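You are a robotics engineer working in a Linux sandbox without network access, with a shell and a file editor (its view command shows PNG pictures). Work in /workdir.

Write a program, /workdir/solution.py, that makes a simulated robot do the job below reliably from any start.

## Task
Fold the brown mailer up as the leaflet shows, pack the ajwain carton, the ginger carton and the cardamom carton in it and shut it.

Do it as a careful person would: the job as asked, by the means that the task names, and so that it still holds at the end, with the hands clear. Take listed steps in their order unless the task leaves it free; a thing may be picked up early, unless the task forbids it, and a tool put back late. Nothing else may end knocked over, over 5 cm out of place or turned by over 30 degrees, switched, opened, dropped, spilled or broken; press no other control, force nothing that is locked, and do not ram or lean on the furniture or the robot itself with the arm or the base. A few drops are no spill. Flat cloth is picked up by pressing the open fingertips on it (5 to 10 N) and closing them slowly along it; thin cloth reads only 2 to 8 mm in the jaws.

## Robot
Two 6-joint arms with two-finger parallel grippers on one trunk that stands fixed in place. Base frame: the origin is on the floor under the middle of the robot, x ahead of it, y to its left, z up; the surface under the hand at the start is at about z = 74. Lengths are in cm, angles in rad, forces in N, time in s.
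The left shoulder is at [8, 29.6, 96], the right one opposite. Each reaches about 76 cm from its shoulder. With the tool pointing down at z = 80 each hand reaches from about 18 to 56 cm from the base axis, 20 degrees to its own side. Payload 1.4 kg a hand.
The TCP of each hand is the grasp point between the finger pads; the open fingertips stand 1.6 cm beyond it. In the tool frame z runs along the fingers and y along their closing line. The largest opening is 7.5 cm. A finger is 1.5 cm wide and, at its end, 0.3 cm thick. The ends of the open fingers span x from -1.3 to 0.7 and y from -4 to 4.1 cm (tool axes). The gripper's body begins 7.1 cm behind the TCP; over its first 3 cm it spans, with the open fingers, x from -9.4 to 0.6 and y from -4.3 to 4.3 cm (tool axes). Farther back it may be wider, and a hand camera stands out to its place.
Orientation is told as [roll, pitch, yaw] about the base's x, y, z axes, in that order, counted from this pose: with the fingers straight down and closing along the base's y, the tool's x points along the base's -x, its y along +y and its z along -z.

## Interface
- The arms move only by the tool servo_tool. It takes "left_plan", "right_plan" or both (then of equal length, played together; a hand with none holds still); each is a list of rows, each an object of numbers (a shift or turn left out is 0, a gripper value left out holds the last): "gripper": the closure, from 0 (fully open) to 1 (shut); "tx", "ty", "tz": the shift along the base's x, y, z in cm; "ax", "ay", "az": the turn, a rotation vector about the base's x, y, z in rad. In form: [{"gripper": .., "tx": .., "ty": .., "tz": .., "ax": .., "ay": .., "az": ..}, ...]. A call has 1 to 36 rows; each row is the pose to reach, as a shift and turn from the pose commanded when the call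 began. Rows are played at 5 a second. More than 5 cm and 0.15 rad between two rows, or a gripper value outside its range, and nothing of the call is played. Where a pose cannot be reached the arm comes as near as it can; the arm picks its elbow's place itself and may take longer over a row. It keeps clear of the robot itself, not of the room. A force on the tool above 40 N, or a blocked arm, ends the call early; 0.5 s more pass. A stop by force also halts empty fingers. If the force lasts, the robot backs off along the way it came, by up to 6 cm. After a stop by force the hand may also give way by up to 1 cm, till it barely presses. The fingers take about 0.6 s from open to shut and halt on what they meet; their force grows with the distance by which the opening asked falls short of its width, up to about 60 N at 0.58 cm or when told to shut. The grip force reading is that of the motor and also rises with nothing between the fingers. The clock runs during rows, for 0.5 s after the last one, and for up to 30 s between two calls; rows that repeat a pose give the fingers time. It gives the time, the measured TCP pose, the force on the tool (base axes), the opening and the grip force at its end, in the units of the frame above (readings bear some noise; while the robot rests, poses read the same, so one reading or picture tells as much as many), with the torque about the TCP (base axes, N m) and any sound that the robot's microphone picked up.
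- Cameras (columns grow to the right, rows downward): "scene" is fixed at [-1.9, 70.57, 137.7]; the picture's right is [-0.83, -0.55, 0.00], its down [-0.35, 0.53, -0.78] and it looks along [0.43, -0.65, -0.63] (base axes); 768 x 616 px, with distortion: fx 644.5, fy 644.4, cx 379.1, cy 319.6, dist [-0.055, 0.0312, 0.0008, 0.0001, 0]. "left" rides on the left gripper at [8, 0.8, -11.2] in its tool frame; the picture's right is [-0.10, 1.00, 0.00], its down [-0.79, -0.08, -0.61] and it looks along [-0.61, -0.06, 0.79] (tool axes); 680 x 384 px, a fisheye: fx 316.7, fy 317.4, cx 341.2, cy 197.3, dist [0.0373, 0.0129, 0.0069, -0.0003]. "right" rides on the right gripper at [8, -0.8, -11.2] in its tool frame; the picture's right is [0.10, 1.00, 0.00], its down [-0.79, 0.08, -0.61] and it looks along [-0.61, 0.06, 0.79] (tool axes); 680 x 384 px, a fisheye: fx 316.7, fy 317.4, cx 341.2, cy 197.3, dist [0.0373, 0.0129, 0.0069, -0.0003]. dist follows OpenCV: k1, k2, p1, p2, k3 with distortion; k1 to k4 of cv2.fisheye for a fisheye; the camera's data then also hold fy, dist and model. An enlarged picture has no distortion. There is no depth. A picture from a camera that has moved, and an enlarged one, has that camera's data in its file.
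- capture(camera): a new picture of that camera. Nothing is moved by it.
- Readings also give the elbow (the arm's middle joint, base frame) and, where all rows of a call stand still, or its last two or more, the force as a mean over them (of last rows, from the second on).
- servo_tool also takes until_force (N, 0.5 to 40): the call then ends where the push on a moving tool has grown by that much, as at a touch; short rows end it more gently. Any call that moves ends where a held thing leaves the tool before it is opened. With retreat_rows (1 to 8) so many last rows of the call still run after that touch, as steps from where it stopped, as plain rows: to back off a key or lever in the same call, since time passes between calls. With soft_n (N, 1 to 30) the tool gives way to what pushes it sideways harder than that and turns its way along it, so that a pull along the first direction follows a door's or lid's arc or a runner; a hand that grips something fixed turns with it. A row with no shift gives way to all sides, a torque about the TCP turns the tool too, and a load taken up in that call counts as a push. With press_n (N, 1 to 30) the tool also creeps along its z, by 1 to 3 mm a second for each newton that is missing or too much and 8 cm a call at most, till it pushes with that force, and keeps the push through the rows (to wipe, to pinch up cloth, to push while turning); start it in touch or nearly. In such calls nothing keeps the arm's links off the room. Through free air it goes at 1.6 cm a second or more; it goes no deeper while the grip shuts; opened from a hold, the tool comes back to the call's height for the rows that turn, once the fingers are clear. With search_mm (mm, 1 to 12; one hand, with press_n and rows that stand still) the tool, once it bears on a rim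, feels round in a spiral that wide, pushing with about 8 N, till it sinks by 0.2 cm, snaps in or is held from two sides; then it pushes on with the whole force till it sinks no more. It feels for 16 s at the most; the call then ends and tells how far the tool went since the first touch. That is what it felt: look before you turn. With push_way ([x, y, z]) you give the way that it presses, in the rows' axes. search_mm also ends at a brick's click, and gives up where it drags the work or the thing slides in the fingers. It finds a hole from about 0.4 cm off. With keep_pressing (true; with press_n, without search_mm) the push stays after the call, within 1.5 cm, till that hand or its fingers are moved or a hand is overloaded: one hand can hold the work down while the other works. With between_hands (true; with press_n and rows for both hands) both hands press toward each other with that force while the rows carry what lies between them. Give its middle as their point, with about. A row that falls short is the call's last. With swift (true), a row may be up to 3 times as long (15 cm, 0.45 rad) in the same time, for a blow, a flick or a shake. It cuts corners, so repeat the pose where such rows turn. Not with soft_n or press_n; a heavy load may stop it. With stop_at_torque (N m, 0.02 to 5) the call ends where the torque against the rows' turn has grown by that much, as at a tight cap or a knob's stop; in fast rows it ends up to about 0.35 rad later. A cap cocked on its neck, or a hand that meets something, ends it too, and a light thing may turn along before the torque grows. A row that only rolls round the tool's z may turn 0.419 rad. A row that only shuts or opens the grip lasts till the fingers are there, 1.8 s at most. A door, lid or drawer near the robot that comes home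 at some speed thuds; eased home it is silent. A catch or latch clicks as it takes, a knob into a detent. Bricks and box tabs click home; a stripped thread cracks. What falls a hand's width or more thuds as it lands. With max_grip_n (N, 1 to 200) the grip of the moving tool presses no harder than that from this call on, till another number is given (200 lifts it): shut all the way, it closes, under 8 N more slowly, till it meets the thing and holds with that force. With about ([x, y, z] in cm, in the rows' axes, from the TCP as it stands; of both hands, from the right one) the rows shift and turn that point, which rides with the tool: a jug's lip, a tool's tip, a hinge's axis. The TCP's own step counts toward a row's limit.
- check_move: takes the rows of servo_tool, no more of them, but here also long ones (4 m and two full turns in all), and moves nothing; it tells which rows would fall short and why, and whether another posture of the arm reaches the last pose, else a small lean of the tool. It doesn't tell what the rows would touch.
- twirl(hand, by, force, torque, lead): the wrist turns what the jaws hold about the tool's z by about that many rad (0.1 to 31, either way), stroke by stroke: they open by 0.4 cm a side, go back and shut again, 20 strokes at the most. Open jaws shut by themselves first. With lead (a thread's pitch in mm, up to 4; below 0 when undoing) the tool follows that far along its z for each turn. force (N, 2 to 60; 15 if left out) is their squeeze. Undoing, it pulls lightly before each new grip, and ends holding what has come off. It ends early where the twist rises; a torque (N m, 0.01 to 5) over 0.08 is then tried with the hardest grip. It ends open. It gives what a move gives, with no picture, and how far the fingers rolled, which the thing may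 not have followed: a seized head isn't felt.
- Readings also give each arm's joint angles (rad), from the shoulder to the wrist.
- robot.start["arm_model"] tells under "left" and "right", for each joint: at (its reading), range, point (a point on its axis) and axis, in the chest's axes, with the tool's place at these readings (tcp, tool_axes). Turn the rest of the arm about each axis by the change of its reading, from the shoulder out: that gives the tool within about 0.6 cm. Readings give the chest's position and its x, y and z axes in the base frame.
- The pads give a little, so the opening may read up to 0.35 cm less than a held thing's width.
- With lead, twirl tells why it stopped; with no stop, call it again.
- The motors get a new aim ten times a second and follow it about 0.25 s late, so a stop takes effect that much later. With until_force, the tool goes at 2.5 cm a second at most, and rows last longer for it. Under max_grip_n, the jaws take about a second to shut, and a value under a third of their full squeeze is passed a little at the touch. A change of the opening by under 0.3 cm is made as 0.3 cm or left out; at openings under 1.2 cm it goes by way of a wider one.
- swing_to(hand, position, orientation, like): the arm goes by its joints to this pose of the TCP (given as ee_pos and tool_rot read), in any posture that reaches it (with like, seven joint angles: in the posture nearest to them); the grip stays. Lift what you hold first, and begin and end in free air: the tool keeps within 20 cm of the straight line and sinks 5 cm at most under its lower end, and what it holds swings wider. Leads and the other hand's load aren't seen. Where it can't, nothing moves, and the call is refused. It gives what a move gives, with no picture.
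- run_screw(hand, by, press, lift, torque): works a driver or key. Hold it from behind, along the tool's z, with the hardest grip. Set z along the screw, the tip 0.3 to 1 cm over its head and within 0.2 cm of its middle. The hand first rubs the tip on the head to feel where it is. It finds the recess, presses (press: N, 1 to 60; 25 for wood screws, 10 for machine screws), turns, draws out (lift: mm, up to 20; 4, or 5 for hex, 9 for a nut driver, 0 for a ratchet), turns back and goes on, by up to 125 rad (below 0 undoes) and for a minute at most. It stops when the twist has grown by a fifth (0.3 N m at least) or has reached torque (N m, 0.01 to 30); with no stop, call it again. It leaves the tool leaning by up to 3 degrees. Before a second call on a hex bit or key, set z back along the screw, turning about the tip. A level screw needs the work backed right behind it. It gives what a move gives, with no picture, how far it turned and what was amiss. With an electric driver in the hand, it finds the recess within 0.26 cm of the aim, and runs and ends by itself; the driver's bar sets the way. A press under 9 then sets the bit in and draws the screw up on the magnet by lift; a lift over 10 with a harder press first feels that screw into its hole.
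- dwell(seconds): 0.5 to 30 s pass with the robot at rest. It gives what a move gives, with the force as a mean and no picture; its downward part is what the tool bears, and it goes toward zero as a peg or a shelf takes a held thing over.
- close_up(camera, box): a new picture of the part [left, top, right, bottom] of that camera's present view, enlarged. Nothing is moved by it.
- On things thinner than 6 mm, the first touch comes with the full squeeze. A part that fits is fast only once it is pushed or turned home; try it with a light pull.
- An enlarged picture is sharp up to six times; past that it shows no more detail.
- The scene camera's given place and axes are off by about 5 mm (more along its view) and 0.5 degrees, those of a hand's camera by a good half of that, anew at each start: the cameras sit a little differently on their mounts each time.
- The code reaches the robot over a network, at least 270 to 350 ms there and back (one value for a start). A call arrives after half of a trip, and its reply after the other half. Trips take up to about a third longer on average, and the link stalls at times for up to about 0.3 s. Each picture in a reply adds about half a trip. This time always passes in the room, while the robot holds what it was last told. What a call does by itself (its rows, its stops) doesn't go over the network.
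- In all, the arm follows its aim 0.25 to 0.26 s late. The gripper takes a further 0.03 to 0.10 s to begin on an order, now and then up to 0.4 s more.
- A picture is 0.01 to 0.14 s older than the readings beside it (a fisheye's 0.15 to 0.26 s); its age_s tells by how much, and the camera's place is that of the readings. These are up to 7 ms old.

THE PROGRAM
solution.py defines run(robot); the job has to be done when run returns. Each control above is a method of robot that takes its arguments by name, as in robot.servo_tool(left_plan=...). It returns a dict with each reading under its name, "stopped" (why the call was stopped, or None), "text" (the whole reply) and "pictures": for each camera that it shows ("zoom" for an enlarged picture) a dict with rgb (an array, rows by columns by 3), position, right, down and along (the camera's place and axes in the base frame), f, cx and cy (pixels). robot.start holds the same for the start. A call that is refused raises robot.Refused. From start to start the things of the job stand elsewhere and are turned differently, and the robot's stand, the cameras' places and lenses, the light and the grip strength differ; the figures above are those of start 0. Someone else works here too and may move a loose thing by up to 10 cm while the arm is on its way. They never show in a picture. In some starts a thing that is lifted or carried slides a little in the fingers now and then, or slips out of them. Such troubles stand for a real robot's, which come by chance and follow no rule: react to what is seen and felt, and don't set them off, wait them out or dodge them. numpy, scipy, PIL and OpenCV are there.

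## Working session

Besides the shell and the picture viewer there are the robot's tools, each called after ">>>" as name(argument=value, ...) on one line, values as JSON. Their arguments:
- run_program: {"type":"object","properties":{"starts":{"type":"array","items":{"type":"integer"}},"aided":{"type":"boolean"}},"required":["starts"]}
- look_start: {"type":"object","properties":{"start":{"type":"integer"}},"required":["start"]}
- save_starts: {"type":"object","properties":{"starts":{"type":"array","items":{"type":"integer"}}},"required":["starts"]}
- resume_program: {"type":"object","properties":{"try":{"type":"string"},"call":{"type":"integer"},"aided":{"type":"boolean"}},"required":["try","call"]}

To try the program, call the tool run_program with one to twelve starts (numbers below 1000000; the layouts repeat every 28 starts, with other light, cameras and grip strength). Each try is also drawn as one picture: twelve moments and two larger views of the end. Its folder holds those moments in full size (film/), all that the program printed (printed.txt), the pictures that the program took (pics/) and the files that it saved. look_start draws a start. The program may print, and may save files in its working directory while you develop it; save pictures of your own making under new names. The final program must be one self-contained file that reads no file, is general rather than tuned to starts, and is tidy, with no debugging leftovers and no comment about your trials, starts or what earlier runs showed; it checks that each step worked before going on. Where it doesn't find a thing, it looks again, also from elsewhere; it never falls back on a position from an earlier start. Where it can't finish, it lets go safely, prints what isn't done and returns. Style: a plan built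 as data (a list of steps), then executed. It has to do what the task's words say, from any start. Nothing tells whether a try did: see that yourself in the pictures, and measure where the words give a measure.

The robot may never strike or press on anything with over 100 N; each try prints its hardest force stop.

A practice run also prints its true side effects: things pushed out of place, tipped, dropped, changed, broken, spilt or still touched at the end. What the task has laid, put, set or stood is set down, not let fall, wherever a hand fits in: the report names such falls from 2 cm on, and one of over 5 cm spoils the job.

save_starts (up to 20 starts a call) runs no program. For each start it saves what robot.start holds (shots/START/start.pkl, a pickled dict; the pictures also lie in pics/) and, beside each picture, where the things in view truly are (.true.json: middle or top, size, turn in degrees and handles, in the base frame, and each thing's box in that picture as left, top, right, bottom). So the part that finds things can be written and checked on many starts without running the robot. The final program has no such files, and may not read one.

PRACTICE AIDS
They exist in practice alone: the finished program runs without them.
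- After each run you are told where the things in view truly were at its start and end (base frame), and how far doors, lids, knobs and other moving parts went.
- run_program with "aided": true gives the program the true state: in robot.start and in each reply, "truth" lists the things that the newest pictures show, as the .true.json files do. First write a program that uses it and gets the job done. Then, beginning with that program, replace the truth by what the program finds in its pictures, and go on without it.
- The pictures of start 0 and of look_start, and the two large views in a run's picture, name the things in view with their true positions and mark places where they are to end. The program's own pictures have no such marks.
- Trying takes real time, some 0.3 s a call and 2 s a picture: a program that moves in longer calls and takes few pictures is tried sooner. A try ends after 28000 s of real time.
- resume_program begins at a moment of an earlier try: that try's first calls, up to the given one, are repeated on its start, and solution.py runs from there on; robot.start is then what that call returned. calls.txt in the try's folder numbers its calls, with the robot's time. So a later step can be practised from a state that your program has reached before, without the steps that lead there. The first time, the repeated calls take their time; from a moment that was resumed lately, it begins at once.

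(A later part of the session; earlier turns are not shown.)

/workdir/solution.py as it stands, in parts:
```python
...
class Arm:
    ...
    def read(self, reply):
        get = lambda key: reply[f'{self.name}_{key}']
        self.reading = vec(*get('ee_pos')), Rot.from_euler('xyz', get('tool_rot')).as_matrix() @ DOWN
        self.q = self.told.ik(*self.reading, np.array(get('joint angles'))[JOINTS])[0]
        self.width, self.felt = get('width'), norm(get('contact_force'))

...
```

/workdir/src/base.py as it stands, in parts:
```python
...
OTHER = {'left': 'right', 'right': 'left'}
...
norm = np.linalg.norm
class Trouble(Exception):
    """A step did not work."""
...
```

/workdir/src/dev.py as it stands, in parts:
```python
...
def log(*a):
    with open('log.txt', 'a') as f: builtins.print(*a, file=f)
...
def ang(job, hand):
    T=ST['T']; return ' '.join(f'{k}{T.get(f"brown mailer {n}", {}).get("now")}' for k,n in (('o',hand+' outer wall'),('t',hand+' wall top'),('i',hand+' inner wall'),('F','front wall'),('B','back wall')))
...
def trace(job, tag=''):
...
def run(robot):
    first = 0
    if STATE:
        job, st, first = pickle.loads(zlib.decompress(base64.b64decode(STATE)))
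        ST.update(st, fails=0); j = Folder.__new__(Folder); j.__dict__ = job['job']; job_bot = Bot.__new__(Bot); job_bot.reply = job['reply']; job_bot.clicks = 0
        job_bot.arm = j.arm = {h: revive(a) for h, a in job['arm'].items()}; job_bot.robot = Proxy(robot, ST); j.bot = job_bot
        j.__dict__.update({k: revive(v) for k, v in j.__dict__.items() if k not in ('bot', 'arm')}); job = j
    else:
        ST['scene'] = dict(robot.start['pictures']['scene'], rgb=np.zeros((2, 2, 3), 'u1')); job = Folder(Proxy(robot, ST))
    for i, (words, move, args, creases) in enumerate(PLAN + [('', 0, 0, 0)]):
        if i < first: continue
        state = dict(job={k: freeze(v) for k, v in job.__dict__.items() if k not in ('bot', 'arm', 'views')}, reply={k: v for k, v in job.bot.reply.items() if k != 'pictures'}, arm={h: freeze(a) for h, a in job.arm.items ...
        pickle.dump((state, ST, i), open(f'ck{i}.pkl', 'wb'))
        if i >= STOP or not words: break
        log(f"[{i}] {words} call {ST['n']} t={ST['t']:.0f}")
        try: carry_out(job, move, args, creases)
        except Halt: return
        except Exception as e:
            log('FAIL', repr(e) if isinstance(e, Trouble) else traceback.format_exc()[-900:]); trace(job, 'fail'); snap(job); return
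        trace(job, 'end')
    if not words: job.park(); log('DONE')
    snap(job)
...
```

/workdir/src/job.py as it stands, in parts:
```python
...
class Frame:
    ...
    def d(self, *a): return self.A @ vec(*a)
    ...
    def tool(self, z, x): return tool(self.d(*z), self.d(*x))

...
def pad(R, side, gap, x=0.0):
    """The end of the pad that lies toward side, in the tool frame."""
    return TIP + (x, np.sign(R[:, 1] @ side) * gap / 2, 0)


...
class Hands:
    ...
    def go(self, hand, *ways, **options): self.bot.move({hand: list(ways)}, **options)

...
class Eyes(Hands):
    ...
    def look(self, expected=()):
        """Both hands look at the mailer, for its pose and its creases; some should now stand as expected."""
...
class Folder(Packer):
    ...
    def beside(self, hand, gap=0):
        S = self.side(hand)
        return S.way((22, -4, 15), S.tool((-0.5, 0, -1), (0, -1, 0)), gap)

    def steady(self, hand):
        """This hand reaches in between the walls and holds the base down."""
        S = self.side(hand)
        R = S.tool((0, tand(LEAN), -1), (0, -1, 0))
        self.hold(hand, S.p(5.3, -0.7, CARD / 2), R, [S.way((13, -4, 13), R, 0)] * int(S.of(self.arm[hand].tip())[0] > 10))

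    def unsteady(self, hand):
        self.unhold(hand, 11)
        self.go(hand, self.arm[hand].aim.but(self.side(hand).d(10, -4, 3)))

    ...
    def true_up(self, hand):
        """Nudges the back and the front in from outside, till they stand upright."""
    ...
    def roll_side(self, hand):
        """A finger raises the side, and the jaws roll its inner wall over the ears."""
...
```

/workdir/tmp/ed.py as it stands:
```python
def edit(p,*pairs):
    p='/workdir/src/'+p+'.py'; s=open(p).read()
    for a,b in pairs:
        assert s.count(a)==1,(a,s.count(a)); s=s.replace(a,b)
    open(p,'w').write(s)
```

```bash
cd /workdir && cat src/vision.py; cat mk.py lg.sh st.sh tmp/ed.py
```

```text
# ---- Seeing ----
class View:
    """A picture with its camera's pose: `at` is its place, the rows of `axes` are right, down and along."""
    def __init__(self, picture, arm=None):
        self.lens = {k: picture.get(k) for k in ('f', 'fy', 'cx', 'cy', 'dist', 'model')}
        self.rgb = np.asarray(picture['rgb'])
        self.kinds = is_card(self.rgb), is_table(self.rgb)
        self.at, self.axes = vec(*picture['position']), np.array([picture[k] for k in ('right', 'down', 'along')], float)
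        if arm:
            p, R = arm.reading
            self.hand, self.q, self.seat = arm.name, arm.q, ((self.at - p) @ R, self.axes @ R)
            self.at, self.axes = self.placed(arm.pose(), arm.mount)

    def placed(self, pose, mount):
        p, R = pose
        return p + R @ (self.seat[0] + mount[:3]), self.seat[1] @ (R @ turn(mount[3:])).T

    def moved(self, x):
        v = copy.copy(self)
        v.at, v.axes = self.at + x[:3], self.axes @ turn(x[3:]).T
        return v

    def pixel(self, P):
        x, y, z = np.moveaxis((P - self.at) @ self.axes.T, -1, 0)
        c = self.lens
        if c['model'] == 'fisheye':
            r = np.hypot(x, y) + 1e-9
            t = np.arctan2(r, z)
            g = t * np.polyval([*c['dist'][3::-1], 1], t * t) / r
        else:
            z = np.maximum(z, 0.8 * np.hypot(x, y) + 1e-9)
            g = np.polyval([c['dist'][1], c['dist'][0], 1], (x * x + y * y) / z ** 2) / z
        return np.stack([x * g * c['f'] + c['cx'], y * g * (c['fy'] or c['f']) + c['cy']], -1)

    def colour(self, pixels):
        xy = np.atleast_3d(pixels).astype('f4') if pixels.ndim == 3 else pixels[None].astype('f4')
        out = cv2.remap(self.rgb, xy[..., 0], xy[..., 1], cv2.INTER_LINEAR).astype('f4')
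        return out.reshape(pixels.shape[:-1] + (3,))


def chroma(rgb):
    """Red over blue, and green over the two, in logarithms."""
    r, g, b = np.moveaxis(np.log(rgb + 4.0), -1, 0)
    return r - b, g - (r + b) / 2


def is_card(rgb):
    warm, green = chroma(rgb)
    return (warm > 0.27) & (warm < 1.0) & (green > -0.02) & (green < 0.2)


def is_table(rgb):
    warm, green = chroma(rgb)
    return (warm < -0.12) & (warm > -0.75) & (np.abs(green) < 0.12)


CELL = 0.5
GRID = np.stack(np.meshgrid(np.arange(0, 105, CELL), np.arange(-72, 72, CELL), [TABLE], indexing='ij'), -1)[:, :, 0]


def spot_blank(views):
    """The best match of the flat blank's shape with the table as seen from above: a Box, and its score."""
    seen = 0
    for v in views:
        rgb = v.colour(v.pixel(GRID))
        seen = seen + (is_card(rgb) * 1.0 - is_table(rgb)).astype('f4')
    seen, best, half = np.clip(seen, -1, 1), (-np.inf, None), 72
    for yaw in range(0, 360, 4):
        shape = np.zeros((2 * half + 1,) * 2, 'u1')
        for *_, outline in PANELS.values():
            cv2.fillPoly(shape, [np.rint((np.array(outline) @ spin(yaw)[:2, :2].T)[:, ::-1] / CELL + half).astype('i4')], 1)
        kernel = 2.0 * shape - cv2.dilate(shape, np.ones((15, 15)))
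        score = cv2.filter2D(seen, -1, kernel.astype('f4'), borderType=cv2.BORDER_CONSTANT)[:140] / np.abs(kernel).sum()
        i = np.unravel_index(score.argmax(), score.shape)
        if score[i] > best[0]: best = score[i], Box(*GRID[i][:2], wrap(yaw))
    return best[::-1]


class Outline:
    """The edges of the mailer that a view shows: points on its panels, and their normals in the picture."""
    def __init__(self, view, box):
        T = box.panels()
        R, t = T[0][RIM.panel], T[1][RIM.panel]
        to_world = lambda local: np.einsum('nij,nj->ni', R, local) + t
        eye = np.einsum('nji,nj->ni', R, view.at - t) - RIM.point
        local = RIM.point + np.outer(((eye * RIM.normal).sum(1) > 0) != (eye[:, 2] > 0), UP * CARD)
        P = to_world(local)
        at = view.pixel(P)
        along = view.pixel(to_world(local + np.cross(UP, RIM.normal) * 0.1)) - at
        normal = along[:, ::-1] * (1, -1) / (norm(along, axis=1)[:, None] + 1e-9)
        middle = RIM.point + UP * CARD / 2 - RIM.normal * 0.15
        sign = np.sign(((at - view.pixel(to_world(middle))) * normal).sum(1))[:, None]
        out = np.cross(P - view.at, np.einsum('nij,nj->ni', R, np.cross(UP, RIM.normal)))
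        out *= (np.sign((out * (P - to_world(middle))).sum(1)) / (norm(out, axis=1) + 1e-9))[:, None]
        gap = box.depth(view.at, P + out * 0.5) - norm(P - view.at, axis=1)
        shown = box.depth(view.at, P, RIM.panel) > norm(P - view.at, axis=1) - 0.1
        keep = shown & (gap > 2.0) & (at > 4).all(1) & (at < vec(*view.rgb.shape[1::-1]) - 5).all(1)
        self.view, self.panel, self.local = view, RIM.panel[keep], local[keep]
        self.at, self.normal, self.free = at[keep], (normal * sign)[keep], np.isinf(gap[keep])

    def search(self, reach):
        """Looks along each normal for the step from card to table."""
        if not len(self.at):
            self.found, self.target = np.zeros(0, bool), self.at
            return
        t = np.arange(-reach - 3, reach + 3.01, 0.5)
        rgb = self.view.colour(self.at[:, None] + self.normal[:, None] * t[:, None])
        warm, t = rgb[..., 0] - rgb[..., 2], t[6:-6]
        step = np.maximum(warm[:, 5:-7] - warm[:, 7:-5], 0) * is_card(rgb[:, :-12]) * is_table(rgb[:, 12:])
        liked = step * np.exp(-(t / reach) ** 2) * self.free[:, None]
        step = step * (np.abs(t - t[liked.argmax(1), None]) <= 1.5) + 1e-9
        self.found = liked.max(1) > 2
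        self.target = self.at + self.normal * ((step @ t) / step.sum(1))[:, None]

    def misses(self, T, shift):
        i = self.found
        P = np.einsum('nij,nj->ni', T[0][self.panel[i]], self.local[i]) + T[1][self.panel[i]]
        return ((self.view_0.moved(shift).pixel(P) - self.target[i]) * self.normal[i]).sum(1)


def fit(views, box, loose, play=(0.15, 0.005), reaches=(12, 8, 5, 3)):
    """Fits the box's values named in loose, {name: how far it may be off}, to the edges in the views.
    Each camera may give by play (cm, rad). Returns the box, the cameras' shifts, the edges and the solution."""
    names, n = list(loose), len(loose)
    scale = np.r_[list(loose.values()), np.tile(np.repeat(play, 3), len(views))]
    x = np.zeros(len(scale))
    split = lambda x: (box.changed(dict(zip(names, x[:n] * scale[:n]))), (x * scale)[n:].reshape(-1, 6))
    for reach in reaches:
        now, shifts = split(x)
        edges = [Outline(v.moved(s), now) for v, s in zip(views, shifts)]
        for e, v in zip(edges, views):
            e.view_0 = v
            e.search(reach)

        def misses(x):
            now, shifts = split(x)
            T = now.panels()
            m = np.concatenate([e.misses(T, s) for e, s in zip(edges, shifts)])
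            soft = 0.3 + reach / 6
            return np.r_[np.sign(m) * np.sqrt(np.log1p((m / soft) ** 2)), x]
        solution = least_squares(misses, x, max_nfev=8, diff_step=None)
        x = solution.x
    return *split(x), edges, solution


def silhouette(view, box):
    """The mailer's shape in the picture."""
    T = box.panels()
    P = np.einsum('nij,nj->ni', T[0][RIM.panel], RIM.point + RIM.normal * 0.05 + UP * CARD / 2) + T[1][RIM.panel]
    pixels, shape = np.rint(view.pixel(P) * 8).astype('i4'), np.zeros(view.rgb.shape[:2], 'u1')
    for i in range(len(NAMES)): cv2.fillPoly(shape, [pixels[RIM.panel == i]], 1, shift=3)
    return shape.view(bool)


def likeness(views, box):
    """The pixels of card, and the pixels of table, that the box would cover."""
    shapes = [silhouette(v, box) for v in views]
    return vec(*(sum(np.count_nonzero(s & v.kinds[k]) for v, s in zip(views, shapes)) for k in (0, 1)))


def likeliest(views, boxes):
    return max(boxes, key=lambda box: likeness(views, box) @ (1, -1))


def locate(views, box):
    """The box's pose: near the given one, or else wherever within 12 cm its shape suits best."""
    refine = lambda guess: fit(views, guess, dict(x=2, y=2, yaw=5), reaches=(20, 12, 6))[0]
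    box = refine(box)
    card, table = likeness(views, box)
    if table < 0.03 * card: return box
    far = box
    for step, count, swing in ((4, 3, (0,)), (2, 1, (-30, -20, -10, 0, 10, 20, 30)), (1, 1, (-5, 0, 5))):
        shifts = step * np.arange(-count, count + 1)
        far = likeliest(views, [far.changed(dict(x=x, y=y, yaw=a)) for x in shifts for y in shifts for a in swing])
    return likeliest(views, [box, refine(far)])


def bends(box, name, sweep):
    """The ways that a crease might stand: anyhow, or near its angle. A side may be straight, curled, or stand in the box."""
    if not sweep: return [{name: box[name] + d} for d in (-16, -12, -8, -4, -2, 2, 4, 8, 12, 16)]
    if not name.endswith('outer'): return [{name: a} for a in range(-75 * name.endswith(('ear', 'lid', 'wing')), 125, 5)]
    shapes = [(a, 2, 2) for a in range(0, 70, 5)] + [(a, 45, 66) for a in range(20, 75, 5)] + [(90, 70, 110)]
    return [{name.replace('outer', part): a for part, a in zip(('outer', 'top', 'inner'), shape)} for shape in shapes]


def assess(views, box, changed):
    """The box as the views show it. The creases named may stand anyhow; those bent before may have given a little."""
    fixed = [name for hand in HANDS if box[f'{hand} outer'] > 80 for name in NAMES
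             if name.startswith(hand) and 'wing' not in name or name in ('front', 'back') and box[f'{hand} top'] > 85]
    free = [name for name in NAMES[1:] if name in changed or box[name] and name not in fixed and not name.endswith(('top', 'inner'))]
    box, guess = locate(views, box), box
    for first in (True, False):
        for name in free:
            options = [box] + [box.but(bend) for bend in bends(box, name, first and name in changed)]
            box = max(options, key=lambda b: likeness(views, b) @ (1, -1) - 4 * abs(b[name] - guess[name]) - 100 * (b != box))
        box = fit(views, box, {**dict.fromkeys(free, 3), 'x': 1, 'y': 1, 'yaw': 2}, reaches=(8, 5, 3))[0]
    return box


# ---- The cartons: length, width, height, the way their colour lies in chroma, and from where on it is not the table's or card's ----
CARTONS = {'ajwain': (8.5, 5.0, 1.7, (1, 0), 1.05), 'ginger': (8.0, 4.8, 1.7, (-1, 0), 0.1), 'cardamom': (7.5, 4.5, 1.6, (0, 2.5), 0.25)}
LABEL = 0.87, 0.44           # share of a carton's top that its pale label takes


def find_carton(view, name, z=TABLE):
    """The x, y and yaw of a carton whose bottom is at height z, or None."""
    length, width, height, hue, least = CARTONS[name]
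    colour = lambda P: view.colour(view.pixel(P + UP * (z + height - TABLE)))
    table = np.median(chroma(view.rgb[view.kinds[1]]), 1) if view.kinds[1].sum() > 500 else vec(-0.4, 0.03)
    rgb = colour(GRID)
    tint = np.stack(chroma(rgb), -1)
    score = np.clip((tint - table) @ hue - least, 0, 0.3) * (tint[..., 1] > -0.04) * (rgb.max(2) > 25)
    density = cv2.blur(score, (11, 11))
    a, b = length * LABEL[0] / 2, width * LABEL[1] / 2
    points, normals = rim([(a, b), (-a, b), (-a, -b), (a, -b)], 0.4)
    ends = normals[:, 0] != 0
    ring = lambda at, yaw, out: at + np.exp(1j * np.radians(yaw)) * ((points + out * normals) @ (1, 1j))
    patch = np.stack(np.meshgrid(*[np.arange(-9, 9.01, 0.1)] * 2, [0.0]), -1)[:, :, 0]
    for _ in range(4):
        i = np.unravel_index(density.argmax(), density.shape)
        if density[i] < 0.01: break
        density[norm(GRID - GRID[i], axis=2) < 6] = 0
        near = cv2.GaussianBlur(colour(GRID[i] + patch), (0, 0), 0.7)
        pale = np.log(near.min(2) + 8)
        pick = lambda image, w: cv2.remap(image, *[(10 * np.atleast_2d(c) + 90).astype('f4') for c in (w.real, w.imag)], cv2.INTER_LINEAR)
        steps = lambda at, yaw: pick(pale, ring(at, yaw, -0.17)) - pick(pale, ring(at, yaw, 0.17))
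        at, yaw = 0j, 0.0
        for span, count, swing, turns in ((3.3, 23, 90, 37), (0.4, 9, 6, 9), (0.1, 9, 1.5, 9)):
            x, y, t = (g.reshape(-1, 1) for g in np.meshgrid(*[np.linspace(-span, span, count)] * 2, np.linspace(-swing, swing, turns)))
            best = np.tanh(steps(at + x + 1j * y, yaw + t) / (0.1 if span > 1 else 0.5)).sum(1).argmax()
            at, yaw = at + x[best, 0] + 1j * y[best, 0], yaw + t[best, 0]
        sharp = steps(at, yaw)[0] > 0.03
        border, label = (np.median(chroma(pick(near, ring(at, yaw, out)[~ends])[0]), 1) for out in (0.8, -0.25))
        hues = {other: (border - label) @ size[3] for other, size in CARTONS.items()}
        if sharp.mean() > 0.85 and sharp[ends].mean() > 0.6 and hues[name] > 0.15 and hues[name] == max(hues.values()):
            return vec(GRID[i][0] + at.real, GRID[i][1] + at.imag, wrap(yaw, 180))
#!/usr/bin/env python3
"""mk.py [stop] | mk.py run step [stop] : builds the development solution.py"""
import sys,glob,base64,zlib,pickle,py_compile,os
os.chdir('/workdir'); a=sys.argv[1:]; state=None; stop=999
if len(a)>=2:
    d=sorted(glob.glob('runs/*'))[-1] if a[0]=='-' else glob.glob(f'runs/*{a[0]}*')[-1] if '_' in a[0] else glob.glob(f'runs/{int(a[0]):03d}_*')[0]
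    raw=open(f'{d}/ck{a[1]}.pkl','rb').read(); state=base64.b64encode(zlib.compress(raw)).decode()
    print('resume',os.path.basename(d),'call',pickle.loads(raw)[1]['n']); a=a[2:]
if a: stop=int(a[0])
src=''.join(open(f'src/{f}.py').read() for f in('base','model','vision','job','plan','exp','dev'))
open('solution.py','w').write(src+f'STATE={state!r}\nSTOP={stop}\nFAILS={os.environ.get("FAILS",2)}\n'); py_compile.compile('solution.py',doraise=True)
#!/bin/bash
# lg.sh nruns [fromstep] [width]: logs of the last runs, from a step on
cd /workdir; for d in $(ls -d runs/* | sort -V | tail -${1:-1}); do echo "== $d"; cat $d/log.txt $d/printed.txt 2>/dev/null | awk -v s=${2:-0} '/^\[[0-9]+\]/{n=substr($1,2)+0} n>=s || /TROUBLE|FAIL|STOP/' | cut -c1-${3:-200}; done; date
#!/bin/bash
# st.sh run from to [width]
cd /workdir; d=$(ls -d runs/*$1* | tail -1); cat $d/log.txt | awk -v s=$2 -v e=$3 '/^\[[0-9]+\]/{n=substr($1,2)+0} n>=s && n<=e' | cut -c1-${4:-170}
def edit(p,*pairs):
    p='/workdir/src/'+p+'.py'; s=open(p).read()
    for a,b in pairs:
        assert s.count(a)==1,(a,s.count(a)); s=s.replace(a,b)
    open(p,'w').write(s)
```

```bash
cd /workdir && ./st.sh 089_start21 15 19 190; ls runs | tail -8; cat tmp/mz.py
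```

```text
[15] lift the edge of the right side call 304 t=632
  squeezed 0.27 M-0.2,0.0 y0 |l -4.1,-5.7,4.8 P-0,-0,1 |r 27.4,-3.0,0.8 P1,-1,1
  holding left 23
  bent M-0.4,-0.2 y0 ro=38 rt=9 ri=8 |l -5.5,-0.8,0.5 P-0,-0,-22 |r 19.1,2.7,10.1 P-2,1,0
  look13 39.6,-0.4,-91 leak0.2 err 0,-0.1,-0.0 Lid:-8/-14 lbe:83/88
  end M-0.1,0.0 y0 ro=17 rt=1 ri=1
[16] roll and lock the left side call 323 t=676
  holding right 25
  nudged M-0.1,-0.4 y3 B=83 lo=15 |l -8.4,6.1,3.6 e-0.4,-0.1,-0.4 P1,-4,0 |r 5.3,-1.0,0.5 P0,0,-23
  nudged M-0.1,-0.4 y2 F=92 B=82 lo=11 lt=-1 li=-0 |l -7.9,-7.0,4.0 e0.1,-0.8,0.0 P0,4,-0
  up F=90 lbe=90 lo=90 lt=12 li=10 |l -7.8,2.9,13.5 P2,1,-1
  rolled B=83 lo=89 lt=72 li=91 |l -7.7,3.5,3.0 e-0.2,0.7,0.4 P0,-1,0 |r 5.3,-1.0,0.5 P0,0,-23
  pressed 16 o89.9 t69.4 i109.2 F90.4 B82.7 20 26
  pressed 20 o90.3 t69.2 i110.9 F90.3 B82.7 24 26
  pressed 20 o90.3 t68.8 i109.8 F90.2 B82.6 22 27
  pressed 24 o90.3 t67.9 i112.1 F90.2 B82.6 27 26
  pressed 24 o90.2 t69.1 i108.1 F90.2 B82.6 26 27
TROUBLE the tabs of the left side did not click
  fail M0.0,-0.3 y2 lo=51 lt=41 li=66 |r 15.2,-4.8,14.4 P0,0,-1
  look14 39.2,-0.5,-89 leak0.3 err -0.1,-0.1,0.2 lbe:82/88 lt:45/41
  holding right 24
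  nudged M-0.2,-0.3 y2 B=86 lbe=88 lt=42 lw=1 |l -8.3,6.2,3.8 P1,-4,-0 |r 5.3,-0.9,0.5 P0,0,-23
  nudged M0.0,0.6 y-4 B=84 lt=41 ro=16 |l -8.1,-6.4,4.0 P2,3,-1
  up lbe=90 lo=90 |l -9.8,3.0,6.5 e0.4,0.2,0.4 P1,-0,-0
  rolled B=85 lo=89 lt=62 li=101 |l -7.4,3.2,3.0 e0.2,0.4,0.5 P0,-0,-1
   TEXT heard: click, click
  pressed 16 o89.9 t81.0 i99.2 F89.9 B88.0 17 26
  look15 39.9,-0.7,-93 leak0.6 err 0.1,-0.2,0.5 lbe:82/90 lt:90/80 li:90/99 rbe:85/89
  end M-0.2,-0.1 y-0 B=88 lt=80 li=99
[17] roll and lock the right side call 392 t=828
  holding left 24
  nudged M0,-0.7 y-3 ro=14 |l -5.5,-1.0,0.5 P-0,0,-23 |r 8.2,5.6,3.6 e0.2,-0.6,-0.4 P-1,-4,-0
  nudged M-0.2,-0.2 y-0 ro=11 rt=-1 |l -5.5,-0.8,0.5 P0,-0,-23 |r 8.2,-6.7,3.7 e0.2,-0.5,-0.3 P-2,3,-1
  up ro=12 rt=12 ri=11 |r 7.8,2.8,13.6 P-3,2,-2
  rolled rfe=90 ro=90 rt=98 ri=63 |r 7.3,3.8,3.7 e-0.2,1.0,1.2 P-1,1,-4
   TEXT heard: click, click
  pressed 16 o89.7 t90.8 i89.4 F90.9 B88.3 24 19
  look16 39.6,-0.6,-93 leak1.3 err -0.1,-0.1,0.3 lbe:82/90 lt:90/80 li:90/99 rbe:85/90
  end M-0.1,0.1 y-0 B=89 Lid=-13 rt=90 ri=90
[18] pack the ajwain carton call 424 t=899
   TEXT every row is in reach
  saw ajwain [37.3 45.9  0.8] err -0.8,-0.7,1
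   TEXT every row is in reach
  squeezed 5.41 |l -46.4,-4.7,0.4 P0,0,0
  in jaws [0.5 0.1 0. ] 4.94
  in jaws [-0.2  0.2 -3.1] 4.93
   TEXT heard: thud
STOP stopped in row 6 (left hand): the held thing left the tool; the commanded pose is now the measured one
TROUBLE a move ended early: stopped in row 6 (left hand): the held thing left the tool; the commanded pose is now the measured one
  fail |l -27.3,-3.9,3.9 P0,0,0
086_start5
087_start0
088_start21
088_start24
088_start5
089_start21
089_start24
089_start5
import cv2,glob,numpy as np,sys,os
# montage: run pattern cols width [indices]
runs=sorted(glob.glob('runs/*'),key=lambda s:int(s.split('/')[1].split('_')[0]))
d=runs[int(sys.argv[1])] if sys.argv[1][0]=='-' else glob.glob(f'runs/{sys.argv[1]}*')[0]
f=sorted(sum([glob.glob(f'{d}/pics/*{p}*.png') for p in sys.argv[2].split(',')],[]),key=lambda s:int(os.path.basename(s).split('_')[0])); n=int(sys.argv[3]); w=int(sys.argv[4])
if len(sys.argv)>5: f=eval('f['+sys.argv[5]+']') if ':' in sys.argv[5] else [f[int(i)] for i in sys.argv[5].split(',')]
ims=[]; h=max(int(w*cv2.imread(x).shape[0]/cv2.imread(x).shape[1]) for x in f)
for x in f:
    im=cv2.imread(x); im=cv2.resize(im,(w,int(w*im.shape[0]/im.shape[1])),interpolation=cv2.INTER_AREA); im=(255*(im/255.)**0.75).astype('u1')
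    im=np.vstack([im,np.zeros((h-im.shape[0],w,3),'u1')]); cv2.putText(im,os.path.basename(x)[:-4],(3,15),0,0.5,(0,255,255),1); ims.append(im)
while len(ims)%n: ims.append(ims[0]*0)
cv2.imwrite('tmp/a.jpg',np.vstack([np.hstack(ims[i:i+n]) for i in range(0,len(ims),n)]))
```

```bash
cd /workdir && ls runs/089_start21 | grep -v pkl; for s in 21 24 5; do grep -o ' [FB]=[0-9]*' <(./st.sh 089_start$s 7 15 300) | tr -d '\n'; echo; done; cat tmp/o.py; cat dry.py | head -70
```

```text
calls.txt
film
film.png
log.txt
pics
printed.txt
solution.py
 B=154 B=91 B=79 F=150 F=90 F=81 B=78 F=90 F=89
 B=155 B=91 F=14 B=80 F=149 F=89 F=79 F=82 B=76 F=90 F=89 F=90
 B=157 B=92 B=81 F=153 F=91 F=90 F=83 F=84 B=77 F=90 F=89
import pickle
exec(''.join(open(f'/workdir/src/{f}.py').read() for f in('base','model','vision','job')))
st=pickle.load(open('/workdir/shots/23/start.pkl','rb')); A={h:Arm(h,st) for h in HANDS}
np.set_printoptions(precision=2,suppress=True,linewidth=200)
def marg(h,w):
    q,m=A[h].solve(w); d=np.abs(q-A[h].true.limits.T).min(0)
    return f'X{d.argmin()+1}  ' if m>0.05 else f'{d.min():.2f}' 
#!/usr/bin/env python3
"""Runs the built solution.py against a perfect robot with no world: finds reach errors. dry.py [starts]"""
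import pickle, sys, os, json, glob, numpy as np
src=open('/workdir/solution.py').read(); os.makedirs('/tmp/dry',exist_ok=True); os.chdir('/tmp/dry')
for start in sys.argv[1:] or ['23']:
  g={'__name__':'s'}; exec(compile(src,'solution.py','exec'),g); globals().update({k:g[k] for k in ('vec','Box','HULL','STAND','CARTONS')})
  st=pickle.load(open(f'/workdir/shots/{start}/start.pkl','rb'))
  T={t['name']:t for f in glob.glob(f'/workdir/shots/{start}/pics/*.true.json') for t in json.load(open(f))['things']}
  class R:
    class Refused(Exception): pass
    start=dict(st,text='')
    def __getattr__(s,n): return lambda **k: dict(text='',stopped=None,pictures=st['pictures'])
  worst={}; step=['']; rowsn=[0]; notes=[]
  def play(self,rows,options):
    self.clicks+=1; rowsn[0]+=max(map(len,rows.values()))*.2+.85
    for h,part in rows.items():
        a=self.arm[h]
        for row in part:
            q=row[2]; m=np.abs(q-a.true.limits.T).min(0); j=int(m.argmin()); w=row[1]
            if m[j]<worst.get((step[0],h),(0.03,))[0]: worst[step[0],h]=(round(float(m[j]),2),j+1,np.round(w.p))
            H=HULL.copy(); H[:,1]=np.where(np.abs(H[:,1])>6,np.sign(H[:,1])*(w.gap/2+2.85),H[:,1])
            c=(np.abs(H@w.R.T+w.tcp)-STAND).max(1).min()
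            if c<worst.get((step[0],h,'stand'),(-0.5,))[0]: worst[step[0],h,'stand']=(round(float(c),1),np.round(w.p))
        a.sent,a.aim,a.goal,a.loaded,a.lag=part[-1]; a.q=a.goal; a.width=max(a.aim.gap,0.3); a.felt=25
  def log(*a):
    if a and str(a[0]).startswith('['): step[0]=a[0].split(']')[0][1:]
    if a and a[0] in('FAIL','TROUBLE'):
        print(start,step[0],*a)
        if os.environ.get('TB'): import traceback; traceback.print_exc(); tb=sys.exc_info()[2]
        while os.environ.get('TB') and tb.tb_next: tb=tb.tb_next
        if os.environ.get('TB'): L=tb.tb_frame.f_locals; print(L.get('goal'),L.get('miss'),L['w'].R,L['self'].true.limits.T)
  J=g['Folder']; g['Bot'].play=play; g['log']=log; g['FAILS']=0
  for n in('trace','peek','snap','report_carton'): g[n]=lambda *a,**k:None
  def survey(s):
    s.park(); m=T['brown mailer']; s.box=Box(*m['centre'][:2],m['yaw']); s.cartons.update({n:vec(*T[n+' carton']['centre'][:2],T[n+' carton']['yaw']) for n in CARTONS}); job[0]=s
  job=[None]
  def look(s,e=()): job[0]=s; s.bot.move({h:[s.post(h)] for h in g['HANDS']}); s.box=s.box.but(dict(e))
  def squeeze(s,h,w,f,width): s.go(h,w,hold=4); s.arm[h].width=width; return True
  def draw(s,h,n,f=J.draw_in): notes.append('draw '+n); f(s,h,n)
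  def put(s,h,n,w,r,f=J.put): notes.append(f'{n[:3]}{np.round(w.p[:2]).astype(int)}') if abs(w.p[1])>20 else 0; f(s,h,n,w,r)
  g['PLAN'][0]=('s',survey,(),None); J.look=look; J.squeeze=squeeze; J.in_jaws=lambda *a:None; J.draw_in=draw; J.put=put
  g['find_carton']=lambda v,n,z=0: job[0].cartons[n].copy()
  g['run'](R())
  print(start,'last',step[0],f'{rowsn[0]:.0f}s',*notes,*[f'\n    {k} {v}' for k,v in worst.items()])
```

```bash
cd /workdir && python3 - <<'E'
import sys; sys.path.insert(0,'tmp')
from ed import edit
edit('job',
("""        self.steady(OTHER[hand])
        self.true_up(hand)
        if self.box[f'{hand} outer'] < 80: self.roll_side(hand)
""","""        if self.box[f'{OTHER[hand]} top'] < 85:
            self.true_up(hand)
            self.look({f'{hand} outer': self.box[f'{hand} outer'], 'front': 89, 'back': 88})
        self.steady(OTHER[hand])
        if self.box[f'{hand} outer'] < 80: self.roll_side(hand)
"""),
("""        R = S.tool((-1, 0, -1), (0, -0.1, 1))
        self.go(hand, self.beside(hand), S.way((20, -2, 12), R))
        for s in (1, -1):
            way = lambda u, v, z, f=0: S.way((u, v * s, z), R, 0, (0, -f * s, 0))
            self.go(hand, way(19, 4, 9), way(17, 9, 7), way(14, 9, 4.5), way(8, 8.8, 4))
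            self.go(hand, way(8, 7.2, 4), way(8, 6.2, 4, 3 + 0.6 * s), step=1, hold=2)
            trace(self, 'nudged')
            self.go(hand, way(8, 8.5, 4), way(14, 9, 4.5), way(17, 9, 7), way(19, 4, 9))
        self.go(hand, self.beside(hand))
""","""        R = S.tool((-1, 0, -0.78), (0, -0.1, 1))
        self.steady(OTHER[hand])
        self.go(hand, self.beside(hand), S.way((20, -2, 12), R))
        for s, z, push in ((1, 3.9, 2.5), (-1, 5.5, 1.2)):
            way = lambda u, v, z, f=0: S.way((u, v * s, z), R, 0, (0, -f * s, 0))
            self.go(hand, way(19, 4, 9), way(17, 9, 7), way(14, 9, z + 0.5), way(8, 8.8, z))
            self.go(hand, way(8, 7.2, z), way(8, 6.1, z, push), step=1, hold=2)
            trace(self, 'nudged')
            self.go(hand, way(8, 8.5, z), way(14, 9, z + 0.5), way(17, 9, 7), way(19, 4, 9))
        self.go(hand, self.beside(hand))
        self.unsteady(OTHER[hand])
"""),
("""pad(R(tilt), S.d(-1, 0, 0), gap)), step=1.5)
""","""pad(R(tilt), S.d(-1, 0, 0), gap)), step=1.5)
            if norm(self.arm[hand].push()) > 11: raise Trouble(f'the {hand} inner wall has caught')
"""),
("""            if self.bot.clicks > clicks: break
            self.go(hand, foot(gap, f), hold=6)
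            log(f'  pressed {f} ' + ang(self, hand), *(f'{a.felt:.0f}' for a in self.arm.values()))
        self.go(hand, foot(1.4, 12), hold=3)
""","""            self.go(hand, foot(gap, f), hold=6)
            log(f'  pressed {f} ' + ang(self, hand), *(f'{a.felt:.0f}' for a in self.arm.values()))
            if self.bot.clicks > clicks: break
        self.go(hand, foot(1.4, 22), hold=3)
        log(f'  home ' + ang(self, hand))
"""),
("""        for _ in range(3):
            self.go(hand, way, hold=4, max_grip_n=force)
            if self.arm[hand].width < width + 0.5: break
""","""        for _ in range(4):
            self.go(hand, way, hold=4, max_grip_n=force)
            if self.arm[hand].width < width + 0.15: break
"""))
E
FAILS=1 ./mk.py 089_start24 16 22
```

```text
resume 089_start24 call 268
```

```bash
cd /workdir && cat > mk.py <<'E'
#!/usr/bin/env python3
"""mk.py [stop] | mk.py run[:step],run[:step].. step [stop] : builds the development solution.py"""
import sys,glob,base64,zlib,pickle,py_compile,os
os.chdir('/workdir'); a=sys.argv[1:]; state={}; stop=999
if len(a)>=2:
    for r in a[0].split(','):
        r,step=(r.split(':')+[a[1]])[:2]
        d=sorted(glob.glob('runs/*'))[-1] if r=='-' else glob.glob(f'runs/*{r}*')[-1] if '_' in r else glob.glob(f'runs/{int(r):03d}_*')[0]
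        raw=open(f'{d}/ck{step}.pkl','rb').read(); st=pickle.loads(raw)[1]; state[st['t']]=base64.b64encode(zlib.compress(raw)).decode()
        print('resume',os.path.basename(d),'call',st['n'])
    a=a[2:]
if a: stop=int(a[0])
src=''.join(open(f'src/{f}.py').read() for f in('base','model','vision','job','plan','exp','dev'))
open('solution.py','w').write(src+f'STATE={state!r}\nSTOP={stop}\nFAILS={os.environ.get("FAILS",2)}\n'); py_compile.compile('solution.py',doraise=True)
E
sed -i "s/base64.b64decode(STATE)/base64.b64decode(STATE[min(STATE, key=lambda t: abs(t - robot.start['time']))])/" src/dev.py
FAILS=1 ./mk.py 089_start24,089_start5,089_start21 16 22
```

```text
resume 089_start24 call 268
resume 089_start5 call 316
resume 089_start21 call 323
```

>>> resume_program(try="089_start24", call=268, aided=true)

```text
start 24: the program ran to its end; ended at 933 s after 161 calls; force stops 0; side effects: none; picture: runs/090_start24/film.png
truly, at the start (base frame, cm): brown mailer middle [46.0, 8.2, 74.1], turned -48.0 degrees; ajwain carton middle [44.4, 49.8, 74.8], turned 76.0 degrees; brown mailer inside top [46.3, 8.5, 74.3], turned -48.0 degrees; ginger carton middle [54.8, 42.7, 74.8], turned -143.0 degrees; cardamom carton middle [48.0, -16.8, 74.8], turned 147.0 degrees; brown mailer left inner wall middle [31.6, 24.0, 74.1], turned to 0.0 degrees (shut 90.0, open 0.0); brown mailer left wall top middle [34.3, 21.1, 74.1], turned to 0.0 degrees (shut 90.0, open 0.0); brown mailer left outer wall middle [36.9, 18.2, 74.1], turned to -0.0 degrees (shut 90.0, open 0.0); brown mailer front wall middle [39.2, 2.0, 74.1], turned to 0.0 degrees (shut 90.0, open 0.0); brown mailer left front ear middle [31.2, 10.9, 74.1], turned to -0.0 degrees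 (shut 90.0, open 0.0); brown mailer left back ear middle [44.7, 23.3, 74.1], turned to 0.0 degrees (shut 90.0, open 0.0); brown mailer right front ear middle [47.3, -6.9, 74.1], turned to -0.0 degrees (shut 90.0, open 0.0); brown mailer left lid wing middle [51.9, 29.0, 74.1], turned to 0.0 degrees (shut 90.0, open 0.0); brown mailer back wall middle [52.9, 14.5, 74.1], turned to -0.0 degrees (shut 90.0, open 0.0); brown mailer right outer wall middle [55.1, -1.8, 74.1], turned to -0.0 degrees (shut 90.0, open 0.0); brown mailer lid middle [59.7, 20.6, 74.1], turned to -0.0 degrees (shut 90.0, open 0.0)
truly, at the end (base frame, cm): brown mailer middle [43.0, -0.1, 74.1], turned -89.0 degrees; ajwain carton middle [44.0, -6.0, 75.1], turned 9.0 degrees; brown mailer inside top [43.4, -0.1, 74.3], turned -89.0 degrees; ginger carton middle [42.8, 4.5, 75.1], turned 178.0 degrees; cardamom carton middle [43.4, -0.4, 75.1], turned 175.0 degrees; brown mailer left lid wing middle [50.0, 11.5, 86.7], turned to -1.2 degrees (shut 90.0, open 0.0); brown mailer right lid wing middle [50.6, -11.4, 86.7], turned to -1.2 degrees (shut 90.0, open 0.0); brown mailer left wall top middle [42.8, 9.4, 81.5], turned to 89.1 degrees (shut 90.0, open 0.0); brown mailer right wall top middle [43.3, -9.7, 81.5], turned to 90.1 degrees (shut 90.0, open 0.0); brown mailer left outer wall middle [42.8, 9.7, 77.8], turned to 89.6 degrees (shut 90.0, open 0.0); brown mailer right outer wall middle [43.3, -10.0, 77.8], turned to 89.6 degrees (shut 90.0, open 0.0); brown mailer right front ear middle [40.1, -9.7, 77.7], turned to 89.5 degrees (shut 90.0, open 0.0); brown mailer left front ear middle [39.6, 9.3, 77.7], turned to 89.5 degrees (shut 90.0, open 0.0); brown mailer left inner wall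 middle [42.8, 9.0, 77.9], turned to 90.3 degrees (shut 90.0, open 0.0); brown mailer right inner wall middle [43.3, -9.3, 77.9], turned to 89.4 degrees (shut 90.0, open 0.0); brown mailer left back ear middle [46.0, 9.5, 77.7], turned to 89.5 degrees (shut 90.0, open 0.0)
truly, parts that move: brown mailer left inner wall turns from 90 (shut) to 0 (open) degrees: 0 at the start, -0.6 to 111 on the way, 90.3 at the end; brown mailer left wall top turns from 90 (shut) to 0 (open) degrees: 0 at the start, -0.8 to 89.4 on the way, 89.1 at the end; brown mailer left outer wall turns from 90 (shut) to 0 (open) degrees: -0 at the start, -0 to 90.3 on the way, 89.6 at the end; brown mailer front wall turns from 90 (shut) to 0 (open) degrees: 0 at the start, 0 to 150 on the way, 89.4 at the end; brown mailer left front ear turns from 90 (shut) to 0 (open) degrees: -0 at the start, -39.7 to 153.3 on the way, 89.5 at the end; brown mailer left back ear turns from 90 (shut) to 0 (open) degrees: 0 at the start, -59.6 to 151.6 on the way, 89.5 at the end; brown mailer right front ear turns from 90 (shut) to 0 (open) degrees: -0 at the start, -39.7 to 155.3 on the way, 89.5 at the end; brown mailer left lid wing turns from 90 (shut) to 0 (open) degrees: 0 at the start, -3.3 to 0.1 on the way, -1.2 at the end
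```

>>> resume_program(try="089_start5", call=316, aided=true)

```text
start 5: the program ran to its end; ended at 881 s after 87 calls; force stops 0; side effects: none; picture: runs/091_start5/film.png
truly, at the start (base frame, cm): brown mailer middle [40.6, 1.7, 74.1], turned -111.0 degrees; ajwain carton middle [35.4, 27.9, 74.8], turned 58.0 degrees; brown mailer inside top [41.0, 1.6, 74.3], turned -111.0 degrees; ginger carton middle [48.4, 36.1, 74.8], turned 94.0 degrees; cardamom carton middle [43.6, -29.1, 74.8], turned -123.0 degrees; brown mailer left front ear middle [36.5, 16.2, 74.1], turned to -0.0 degrees (shut 90.0, open 0.0); brown mailer left wall top middle [47.0, 18.0, 74.1], turned to 0.0 degrees (shut 90.0, open 0.0); brown mailer left outer wall middle [45.5, 14.3, 74.1], turned to -0.0 degrees (shut 90.0, open 0.0); brown mailer left inner wall middle [48.4, 21.6, 74.1], turned to 0.0 degrees (shut 90.0, open 0.0); brown mailer front wall middle [32.0, 5.1, 74.1], turned to -0.0 degrees (shut 90.0, open 0.0); brown mailer left back ear middle [53.5, 9.6, 74.1], turned to 0.0 degrees (shut 90.0, open 0.0); brown mailer right inner wall middle [32.8, -18.2, 74.1], turned to 0.0 degrees (shut 90.0, open 0.0); brown mailer right front ear middle [27.7, -6.2, 74.1], turned to -0.0 degrees (shut 90.0, open 0.0); brown mailer back wall middle [49.3, -1.7, 74.1], turned to -0.0 degrees (shut 90.0, open 0.0); brown mailer right wall top middle [34.3, -14.6, 74.1], turned to 0.0 degrees (shut 90.0, open 0.0); brown mailer right outer wall middle [35.7, -10.9, 74.1], turned to -0.0 degrees (shut 90.0, open 0.0)
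truly, at the end (base frame, cm): brown mailer middle [41.2, -0.1, 74.1], turned -91.0 degrees; ajwain carton middle [39.0, 45.7, 74.8], turned 0.0 degrees; brown mailer inside top [41.6, -0.1, 74.3], turned -91.0 degrees; ginger carton middle [52.6, 45.5, 74.8], turned 0.0 degrees; cardamom carton middle [38.5, -45.6, 74.8], turned 180.0 degrees; brown mailer left wall top middle [41.4, 14.3, 80.2], turned to 39.0 degrees (shut 90.0, open 0.0); brown mailer left inner wall middle [41.4, 11.0, 81.9], turned to 68.0 degrees (shut 90.0, open 0.0); brown mailer right front ear middle [37.9, -9.4, 77.6], turned to 91.5 degrees (shut 90.0, open 0.0); brown mailer right lid wing middle [49.3, -11.6, 86.5], turned to 0.0 degrees (shut 90.0, open 0.0); brown mailer right inner wall middle [40.8, -21.0, 77.4], turned to 1.0 degrees (shut 90.0, open 0.0); brown mailer right wall top middle [40.9, -17.3, 76.2], turned to 1.0 degrees (shut 90.0, open 0.0); brown mailer left lid wing middle [49.8, 11.2, 86.4], turned to -1.2 degrees (shut 90.0, open 0.0); brown mailer right outer wall middle [40.9, -13.4, 75.1], turned to 15.5 degrees (shut 90.0, open 0.0); brown mailer right back ear middle [44.4, -9.6, 77.9], turned to 90.7 degrees (shut 90.0, open 0.0); brown mailer left outer wall middle [41.4, 12.1, 77.0], turned to 51.4 degrees (shut 90.0, open 0.0); brown mailer left front ear middle [38.3, 9.5, 77.6], turned to 89.2 degrees (shut 90.0, open 0.0)
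truly, parts that move: brown mailer left front ear turns from 90 (shut) to 0 (open) degrees: -0 at the start, -55.4 to 156.5 on the way, 89.2 at the end; brown mailer left wall top turns from 90 (shut) to 0 (open) degrees: 0 at the start, -0.7 to 72.6 on the way, 39 at the end; brown mailer left outer wall turns from 90 (shut) to 0 (open) degrees: -0 at the start, -0 to 90.4 on the way, 51.4 at the end; brown mailer left inner wall turns from 90 (shut) to 0 (open) degrees: 0 at the start, -0.5 to 115.5 on the way, 68 at the end; brown mailer front wall turns from 90 (shut) to 0 (open) degrees: -0 at the start, -0 to 154.3 on the way, 90.7 at the end; brown mailer left back ear turns from 90 (shut) to 0 (open) degrees: 0 at the start, -69.3 to 153.5 on the way, 89.5 at the end; brown mailer right inner wall turns from 90 (shut) to 0 (open) degrees: 0 at the start, 0 to 8.6 on the way, 1 at the end; brown mailer right front ear turns from 90 (shut) to 0 (open) degrees: -0 at the start, -55.4 to 157.2 on the way, 91.5 at the end
```

```bash
cd /workdir && ./lg.sh 2 16 170
```

```text
== runs/090_start24
[16] roll and lock the left side call 268 t=618
  holding right 24
  nudged M-0.1,-0.4 y3 B=80 lo=14 |l -8.2,6.4,3.8 P0,-3,-0 |r 5.3,-1.0,0.5 P-0,1,-24
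  nudged M0.1,-0.3 y2 F=92 lo=11 lt=-1 li=-1 |l -7.9,-6.9,5.5 e0.1,-0.8,0 P1,3,-1
  look15 40.2,0.1,-87 leak0.2 err -0.1,-0.1,0.0 lbe:93/88 rbe:85/90
  holding right 24
  up M-0.1,0.1 y-0 F=90 lbe=90 lo=90 lt=13 li=11 |l -7.9,3.2,13.5 e-0.1,0.4,-0.1 P1,-0,-0 |r 5.3,-0.8,0.6 P0,0,-23
  rolled B=81 lbe=93 lt=71 li=89 |l -7.3,3.7,3.6 e0.2,0.9,1.1 P1,1,-4
  pressed 16 o89.9 t69.3 i108.5 F89.6 B82.0 18 24
  pressed 20 o90.2 t69.1 i110.9 F89.5 B82.2 23 24
  pressed 20 o89.9 t69.4 i109.4 F89.5 B82.2 22 24
  pressed 24 o90.0 t74.9 i105.3 F88.8 B82.6 26 23
   TEXT heard: click, click
  pressed 24 o89.9 t85.9 i94.3 F88.8 B83.3 25 24
  home o89.6 t89.4 i91.0 F88.8 B86.3
  look16 40.3,0.1,-88 leak1.0 err 0,-0.1,-0.2 Lid:-24/-13 rbe:83/90
  end M-0.1,0.1 y0 B=88 lbe=90 lt=89
[17] roll and lock the right side call 312 t=716
  holding left 26
  up rt=12 ri=10 |l -5.2,-0.8,0.6 P-0,0,-23 |r 7.8,2.9,13.7 P-1,0,-0
  rolled ro=90 rt=99 ri=58 |r 7.2,3.8,3.8 e-0.3,1.0,1.2 P-0,0,-3
  pressed 16 o89.9 t69.4 i109.3 F87.4 B87.9 25 19
  pressed 20 o90.0 t72.2 i108.0 F87.3 B87.9 26 22
   TEXT heard: click, click
  pressed 20 o90.0 t90.3 i89.2 F89.3 B87.9 25 22
  home o89.6 t90.5 i89.2 F89.3 B87.9
  look17 40.3,0.2,-87 leak2.2 err -0.1,0.0,0.2 Lid:-24/-13 rbe:83/90
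  end M0.0,0.0 y-0 B=89 rfe=90 rbe=90 rt=90 ri=89
[18] pack the ajwain carton call 346 t=787
   TEXT every row is in reach
  saw ajwain [44.2 49.9 76.5] err -0.4,-0.1,0
   TEXT every row is in reach
  squeezed 4.92 |l -49.4,6.3,0.4 P-0,0,-0
  in jaws [-0.2  0.1 76.1] 4.92
  in jaws [-0.   0.2  2.2] 4.92
  put M0.0,0.3 y-0 tilt2 B=88 ajw(1.9,0.4,1.5,0) |l 2.3,0.4,1.3 e0.1,0.0,0.5 P0,1,-3
  shoved M0.7,1.3 y-0 B=89 Lid=-14 ajw(4.1,0.9,1.1,6) |l 2.4,0.5,1.0 P1,0,-1
  look18 41.6,-0.6,-88 leak0.2 err -0.1,-0.2,-0.7 Lid:-28/-14 rbe:83/90
  end M-0.2,0.1 y1
[19] pack the ginger carton call 374 t=836
   TEXT every row is in reach
  saw ginger [54.7 43.2 37.2] err -0.3,0.2,-0
   TEXT every row is in reach
  squeezed 4.72 |l -43.2,14.5,0.4 P-0,0,-0
  in jaws [-0.1  0.2 37.8] 4.72
  in jaws [-0.   0.3  1.9] 4.72
  put M-0.1,0.9 y-0 ajw(4.1,0.7,1.1,6) gin(-2.3,-0.3,1.2,0) |l -2.2,0.5,0.8 P0,0,-2
  look19 42.5,-0.6,-89 leak4.8 err 0,-0.2,-0.4 Lid:-24/-14 rbe:83/90
  end M-0.2,0.0 y0 ajw(4.1,0.8,1.1,6) gin(-2.4,-0.3,1.1,0)
[20] make room for the third carton call 397 t=875
  shoved M-0.5,1.1 y1 ajw(5.8,0.8,1.1,8) gin(-4.7,-0.1,1.1,-4) |r -0.1,0.4,0.7 P0,-0,0
  look20 43.6,-0.0,-88 leak4.4 err 0,0.0,-0.6 Lid:-23/-14 rbe:83/90
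  end M0.0,0.0 y1
[21] pack the cardamom carton call 407 t=895
   TEXT every row is in reach
  saw cardamom [ 38.  -46.   -0.4] err -0.6,-0.4,-1
   TEXT every row is in reach
  squeezed 4.4 |r 45.8,-7.1,0.5 P0,0,-1
  in jaws [ 0.4 -0.  -0.8] 4.4
  in jaws [0.4 0.1 1.1] 4.4
  put M-0.1,0.0 y1 ajw(5.9,0.8,1.1,8) gin(-4.6,-0.1,1.1,-4) car(0.1,0.3,2.8,-1 tilt1) |r -0.1,-0.1,2.4 e-0.1,-0.1,1.6 P-1,2,-7
  look21 43.6,-0.0,-88 leak3.5 err 0.0,-0.1,0.2 Lid:-21/-14 rbe:83/90
  end M-0.1,0 y-0 ajw(5.9,0.9,1.1,8) gin(-4.6,-0.1,1.1,-3) car(0.3,0.4,1.1,-6)
== runs/091_start5
[16] roll and lock the left side call 316 t=683
  holding right 25
  nudged M0,-0.5 y3 B=80 lo=15 |l -8.1,6.7,3.9 e-0.1,0.6,0 P-0,-4,-0 |r 5.2,-0.9,0.7 P0,0,-24
  nudged M0.1,-0.5 y2 F=92 lo=12 lt=-1 li=-0 |l -8.0,-7.0,5.4 e0,-0.9,-0.1 P2,4,-1
  look15 40.5,0.1,-89 leak0.1 err 0.2,-0.1,0.2 Lid:-8/-17 lbe:84/89 rfe:88/92 rbe:86/91
  holding right 25
  up M-0.1,-0.2 y-0 lo=90 lt=14 li=12 |l -7.9,2.9,13.6 P2,1,-1
  rolled F=91 B=81 lbe=91 lt=70 li=94 |l -7.6,3.7,3.4 e-0.1,0.9,0.9 P1,0,-3
  pressed 16 o89.9 t69.5 i106.8 F91.0 B82.0 18 25
  pressed 20 o90.3 t69.3 i110.7 F91.0 B82.2 24 27
  pressed 20 o90.3 t68.8 i109.9 F90.9 B82.2 22 26
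  pressed 24 o90.3 t68.6 i111.4 F90.9 B82.2 26 25
  pressed 24 o89.9 t69.5 i109.1 F90.9 B82.2 26 25
  home o89.9 t69.5 i109.1 F90.9 B82.2
TROUBLE the tabs of the left side did not click
  fail M0.0,-0.1 y-0 B=82 lfe=90 lbe=89 lo=51 lt=39 li=66 |r 15.2,-4.5,14.2 P0,-0,1
  look16 40.4,0.1,-89 leak0.1 err 0.0,0.1,0.3 Lid:-9/-17 lbe:83/88 lt:45/39 rfe:87/92 rbe:85/91
  holding right 26
  nudged M-0.1,-0.3 y1 lbe=88 li=64 |l -8.1,6.8,4.1 e-0.1,0.7,0.2 P0,-3,-0 |r 5.3,-0.8,0.7 P0,0,-24
  nudged M0.1,0.3 y-2 lo=53 |l -8.1,-7.1,5.2 e-0.1,-1.0,-0.3 P1,3,-1 |r 5.3,-0.6,0.7 P-0,-0,-23
  look17 40.7,-0.1,-91 leak0.2 err 0.0,-0.1,0.3 Lid:-8/-17 lbe:82/88 lt:45/39 rfe:87/92 rbe:84/91
  holding right 26
  up M-0.1,0 y-0 lbe=90 lo=90 |l -10.3,2.9,6.2 P0,-3,3 |r 5.3,-0.8,0.7 P-0,0,-24
  rolled B=85 lo=89 lt=60 li=103 |l -7.7,3.3,3.1 e-0.2,0.5,0.6 P-0,-2,0
  pressed 16 o89.9 t69.4 i107.8 F90.8 B84.9 18 27
  pressed 20 o90.1 t69.4 i110.7 F90.8 B84.9 23 26
  pressed 20 o90.1 t69.1 i109.7 F90.8 B84.9 22 25
  pressed 24 o90.3 t69.5 i110.6 F90.8 B84.9 25 25
  pressed 24 o89.9 t69.4 i109.2 F90.7 B84.9 26 27
  home o89.9 t69.4 i109.2 F90.7 B84.9
TROUBLE the tabs of the left side did not click
  fail M0,0 y-0 lo=51 lt=39 li=68 |r 15.3,-4.6,14.4 P-0,0,-0
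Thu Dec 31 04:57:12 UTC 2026
```

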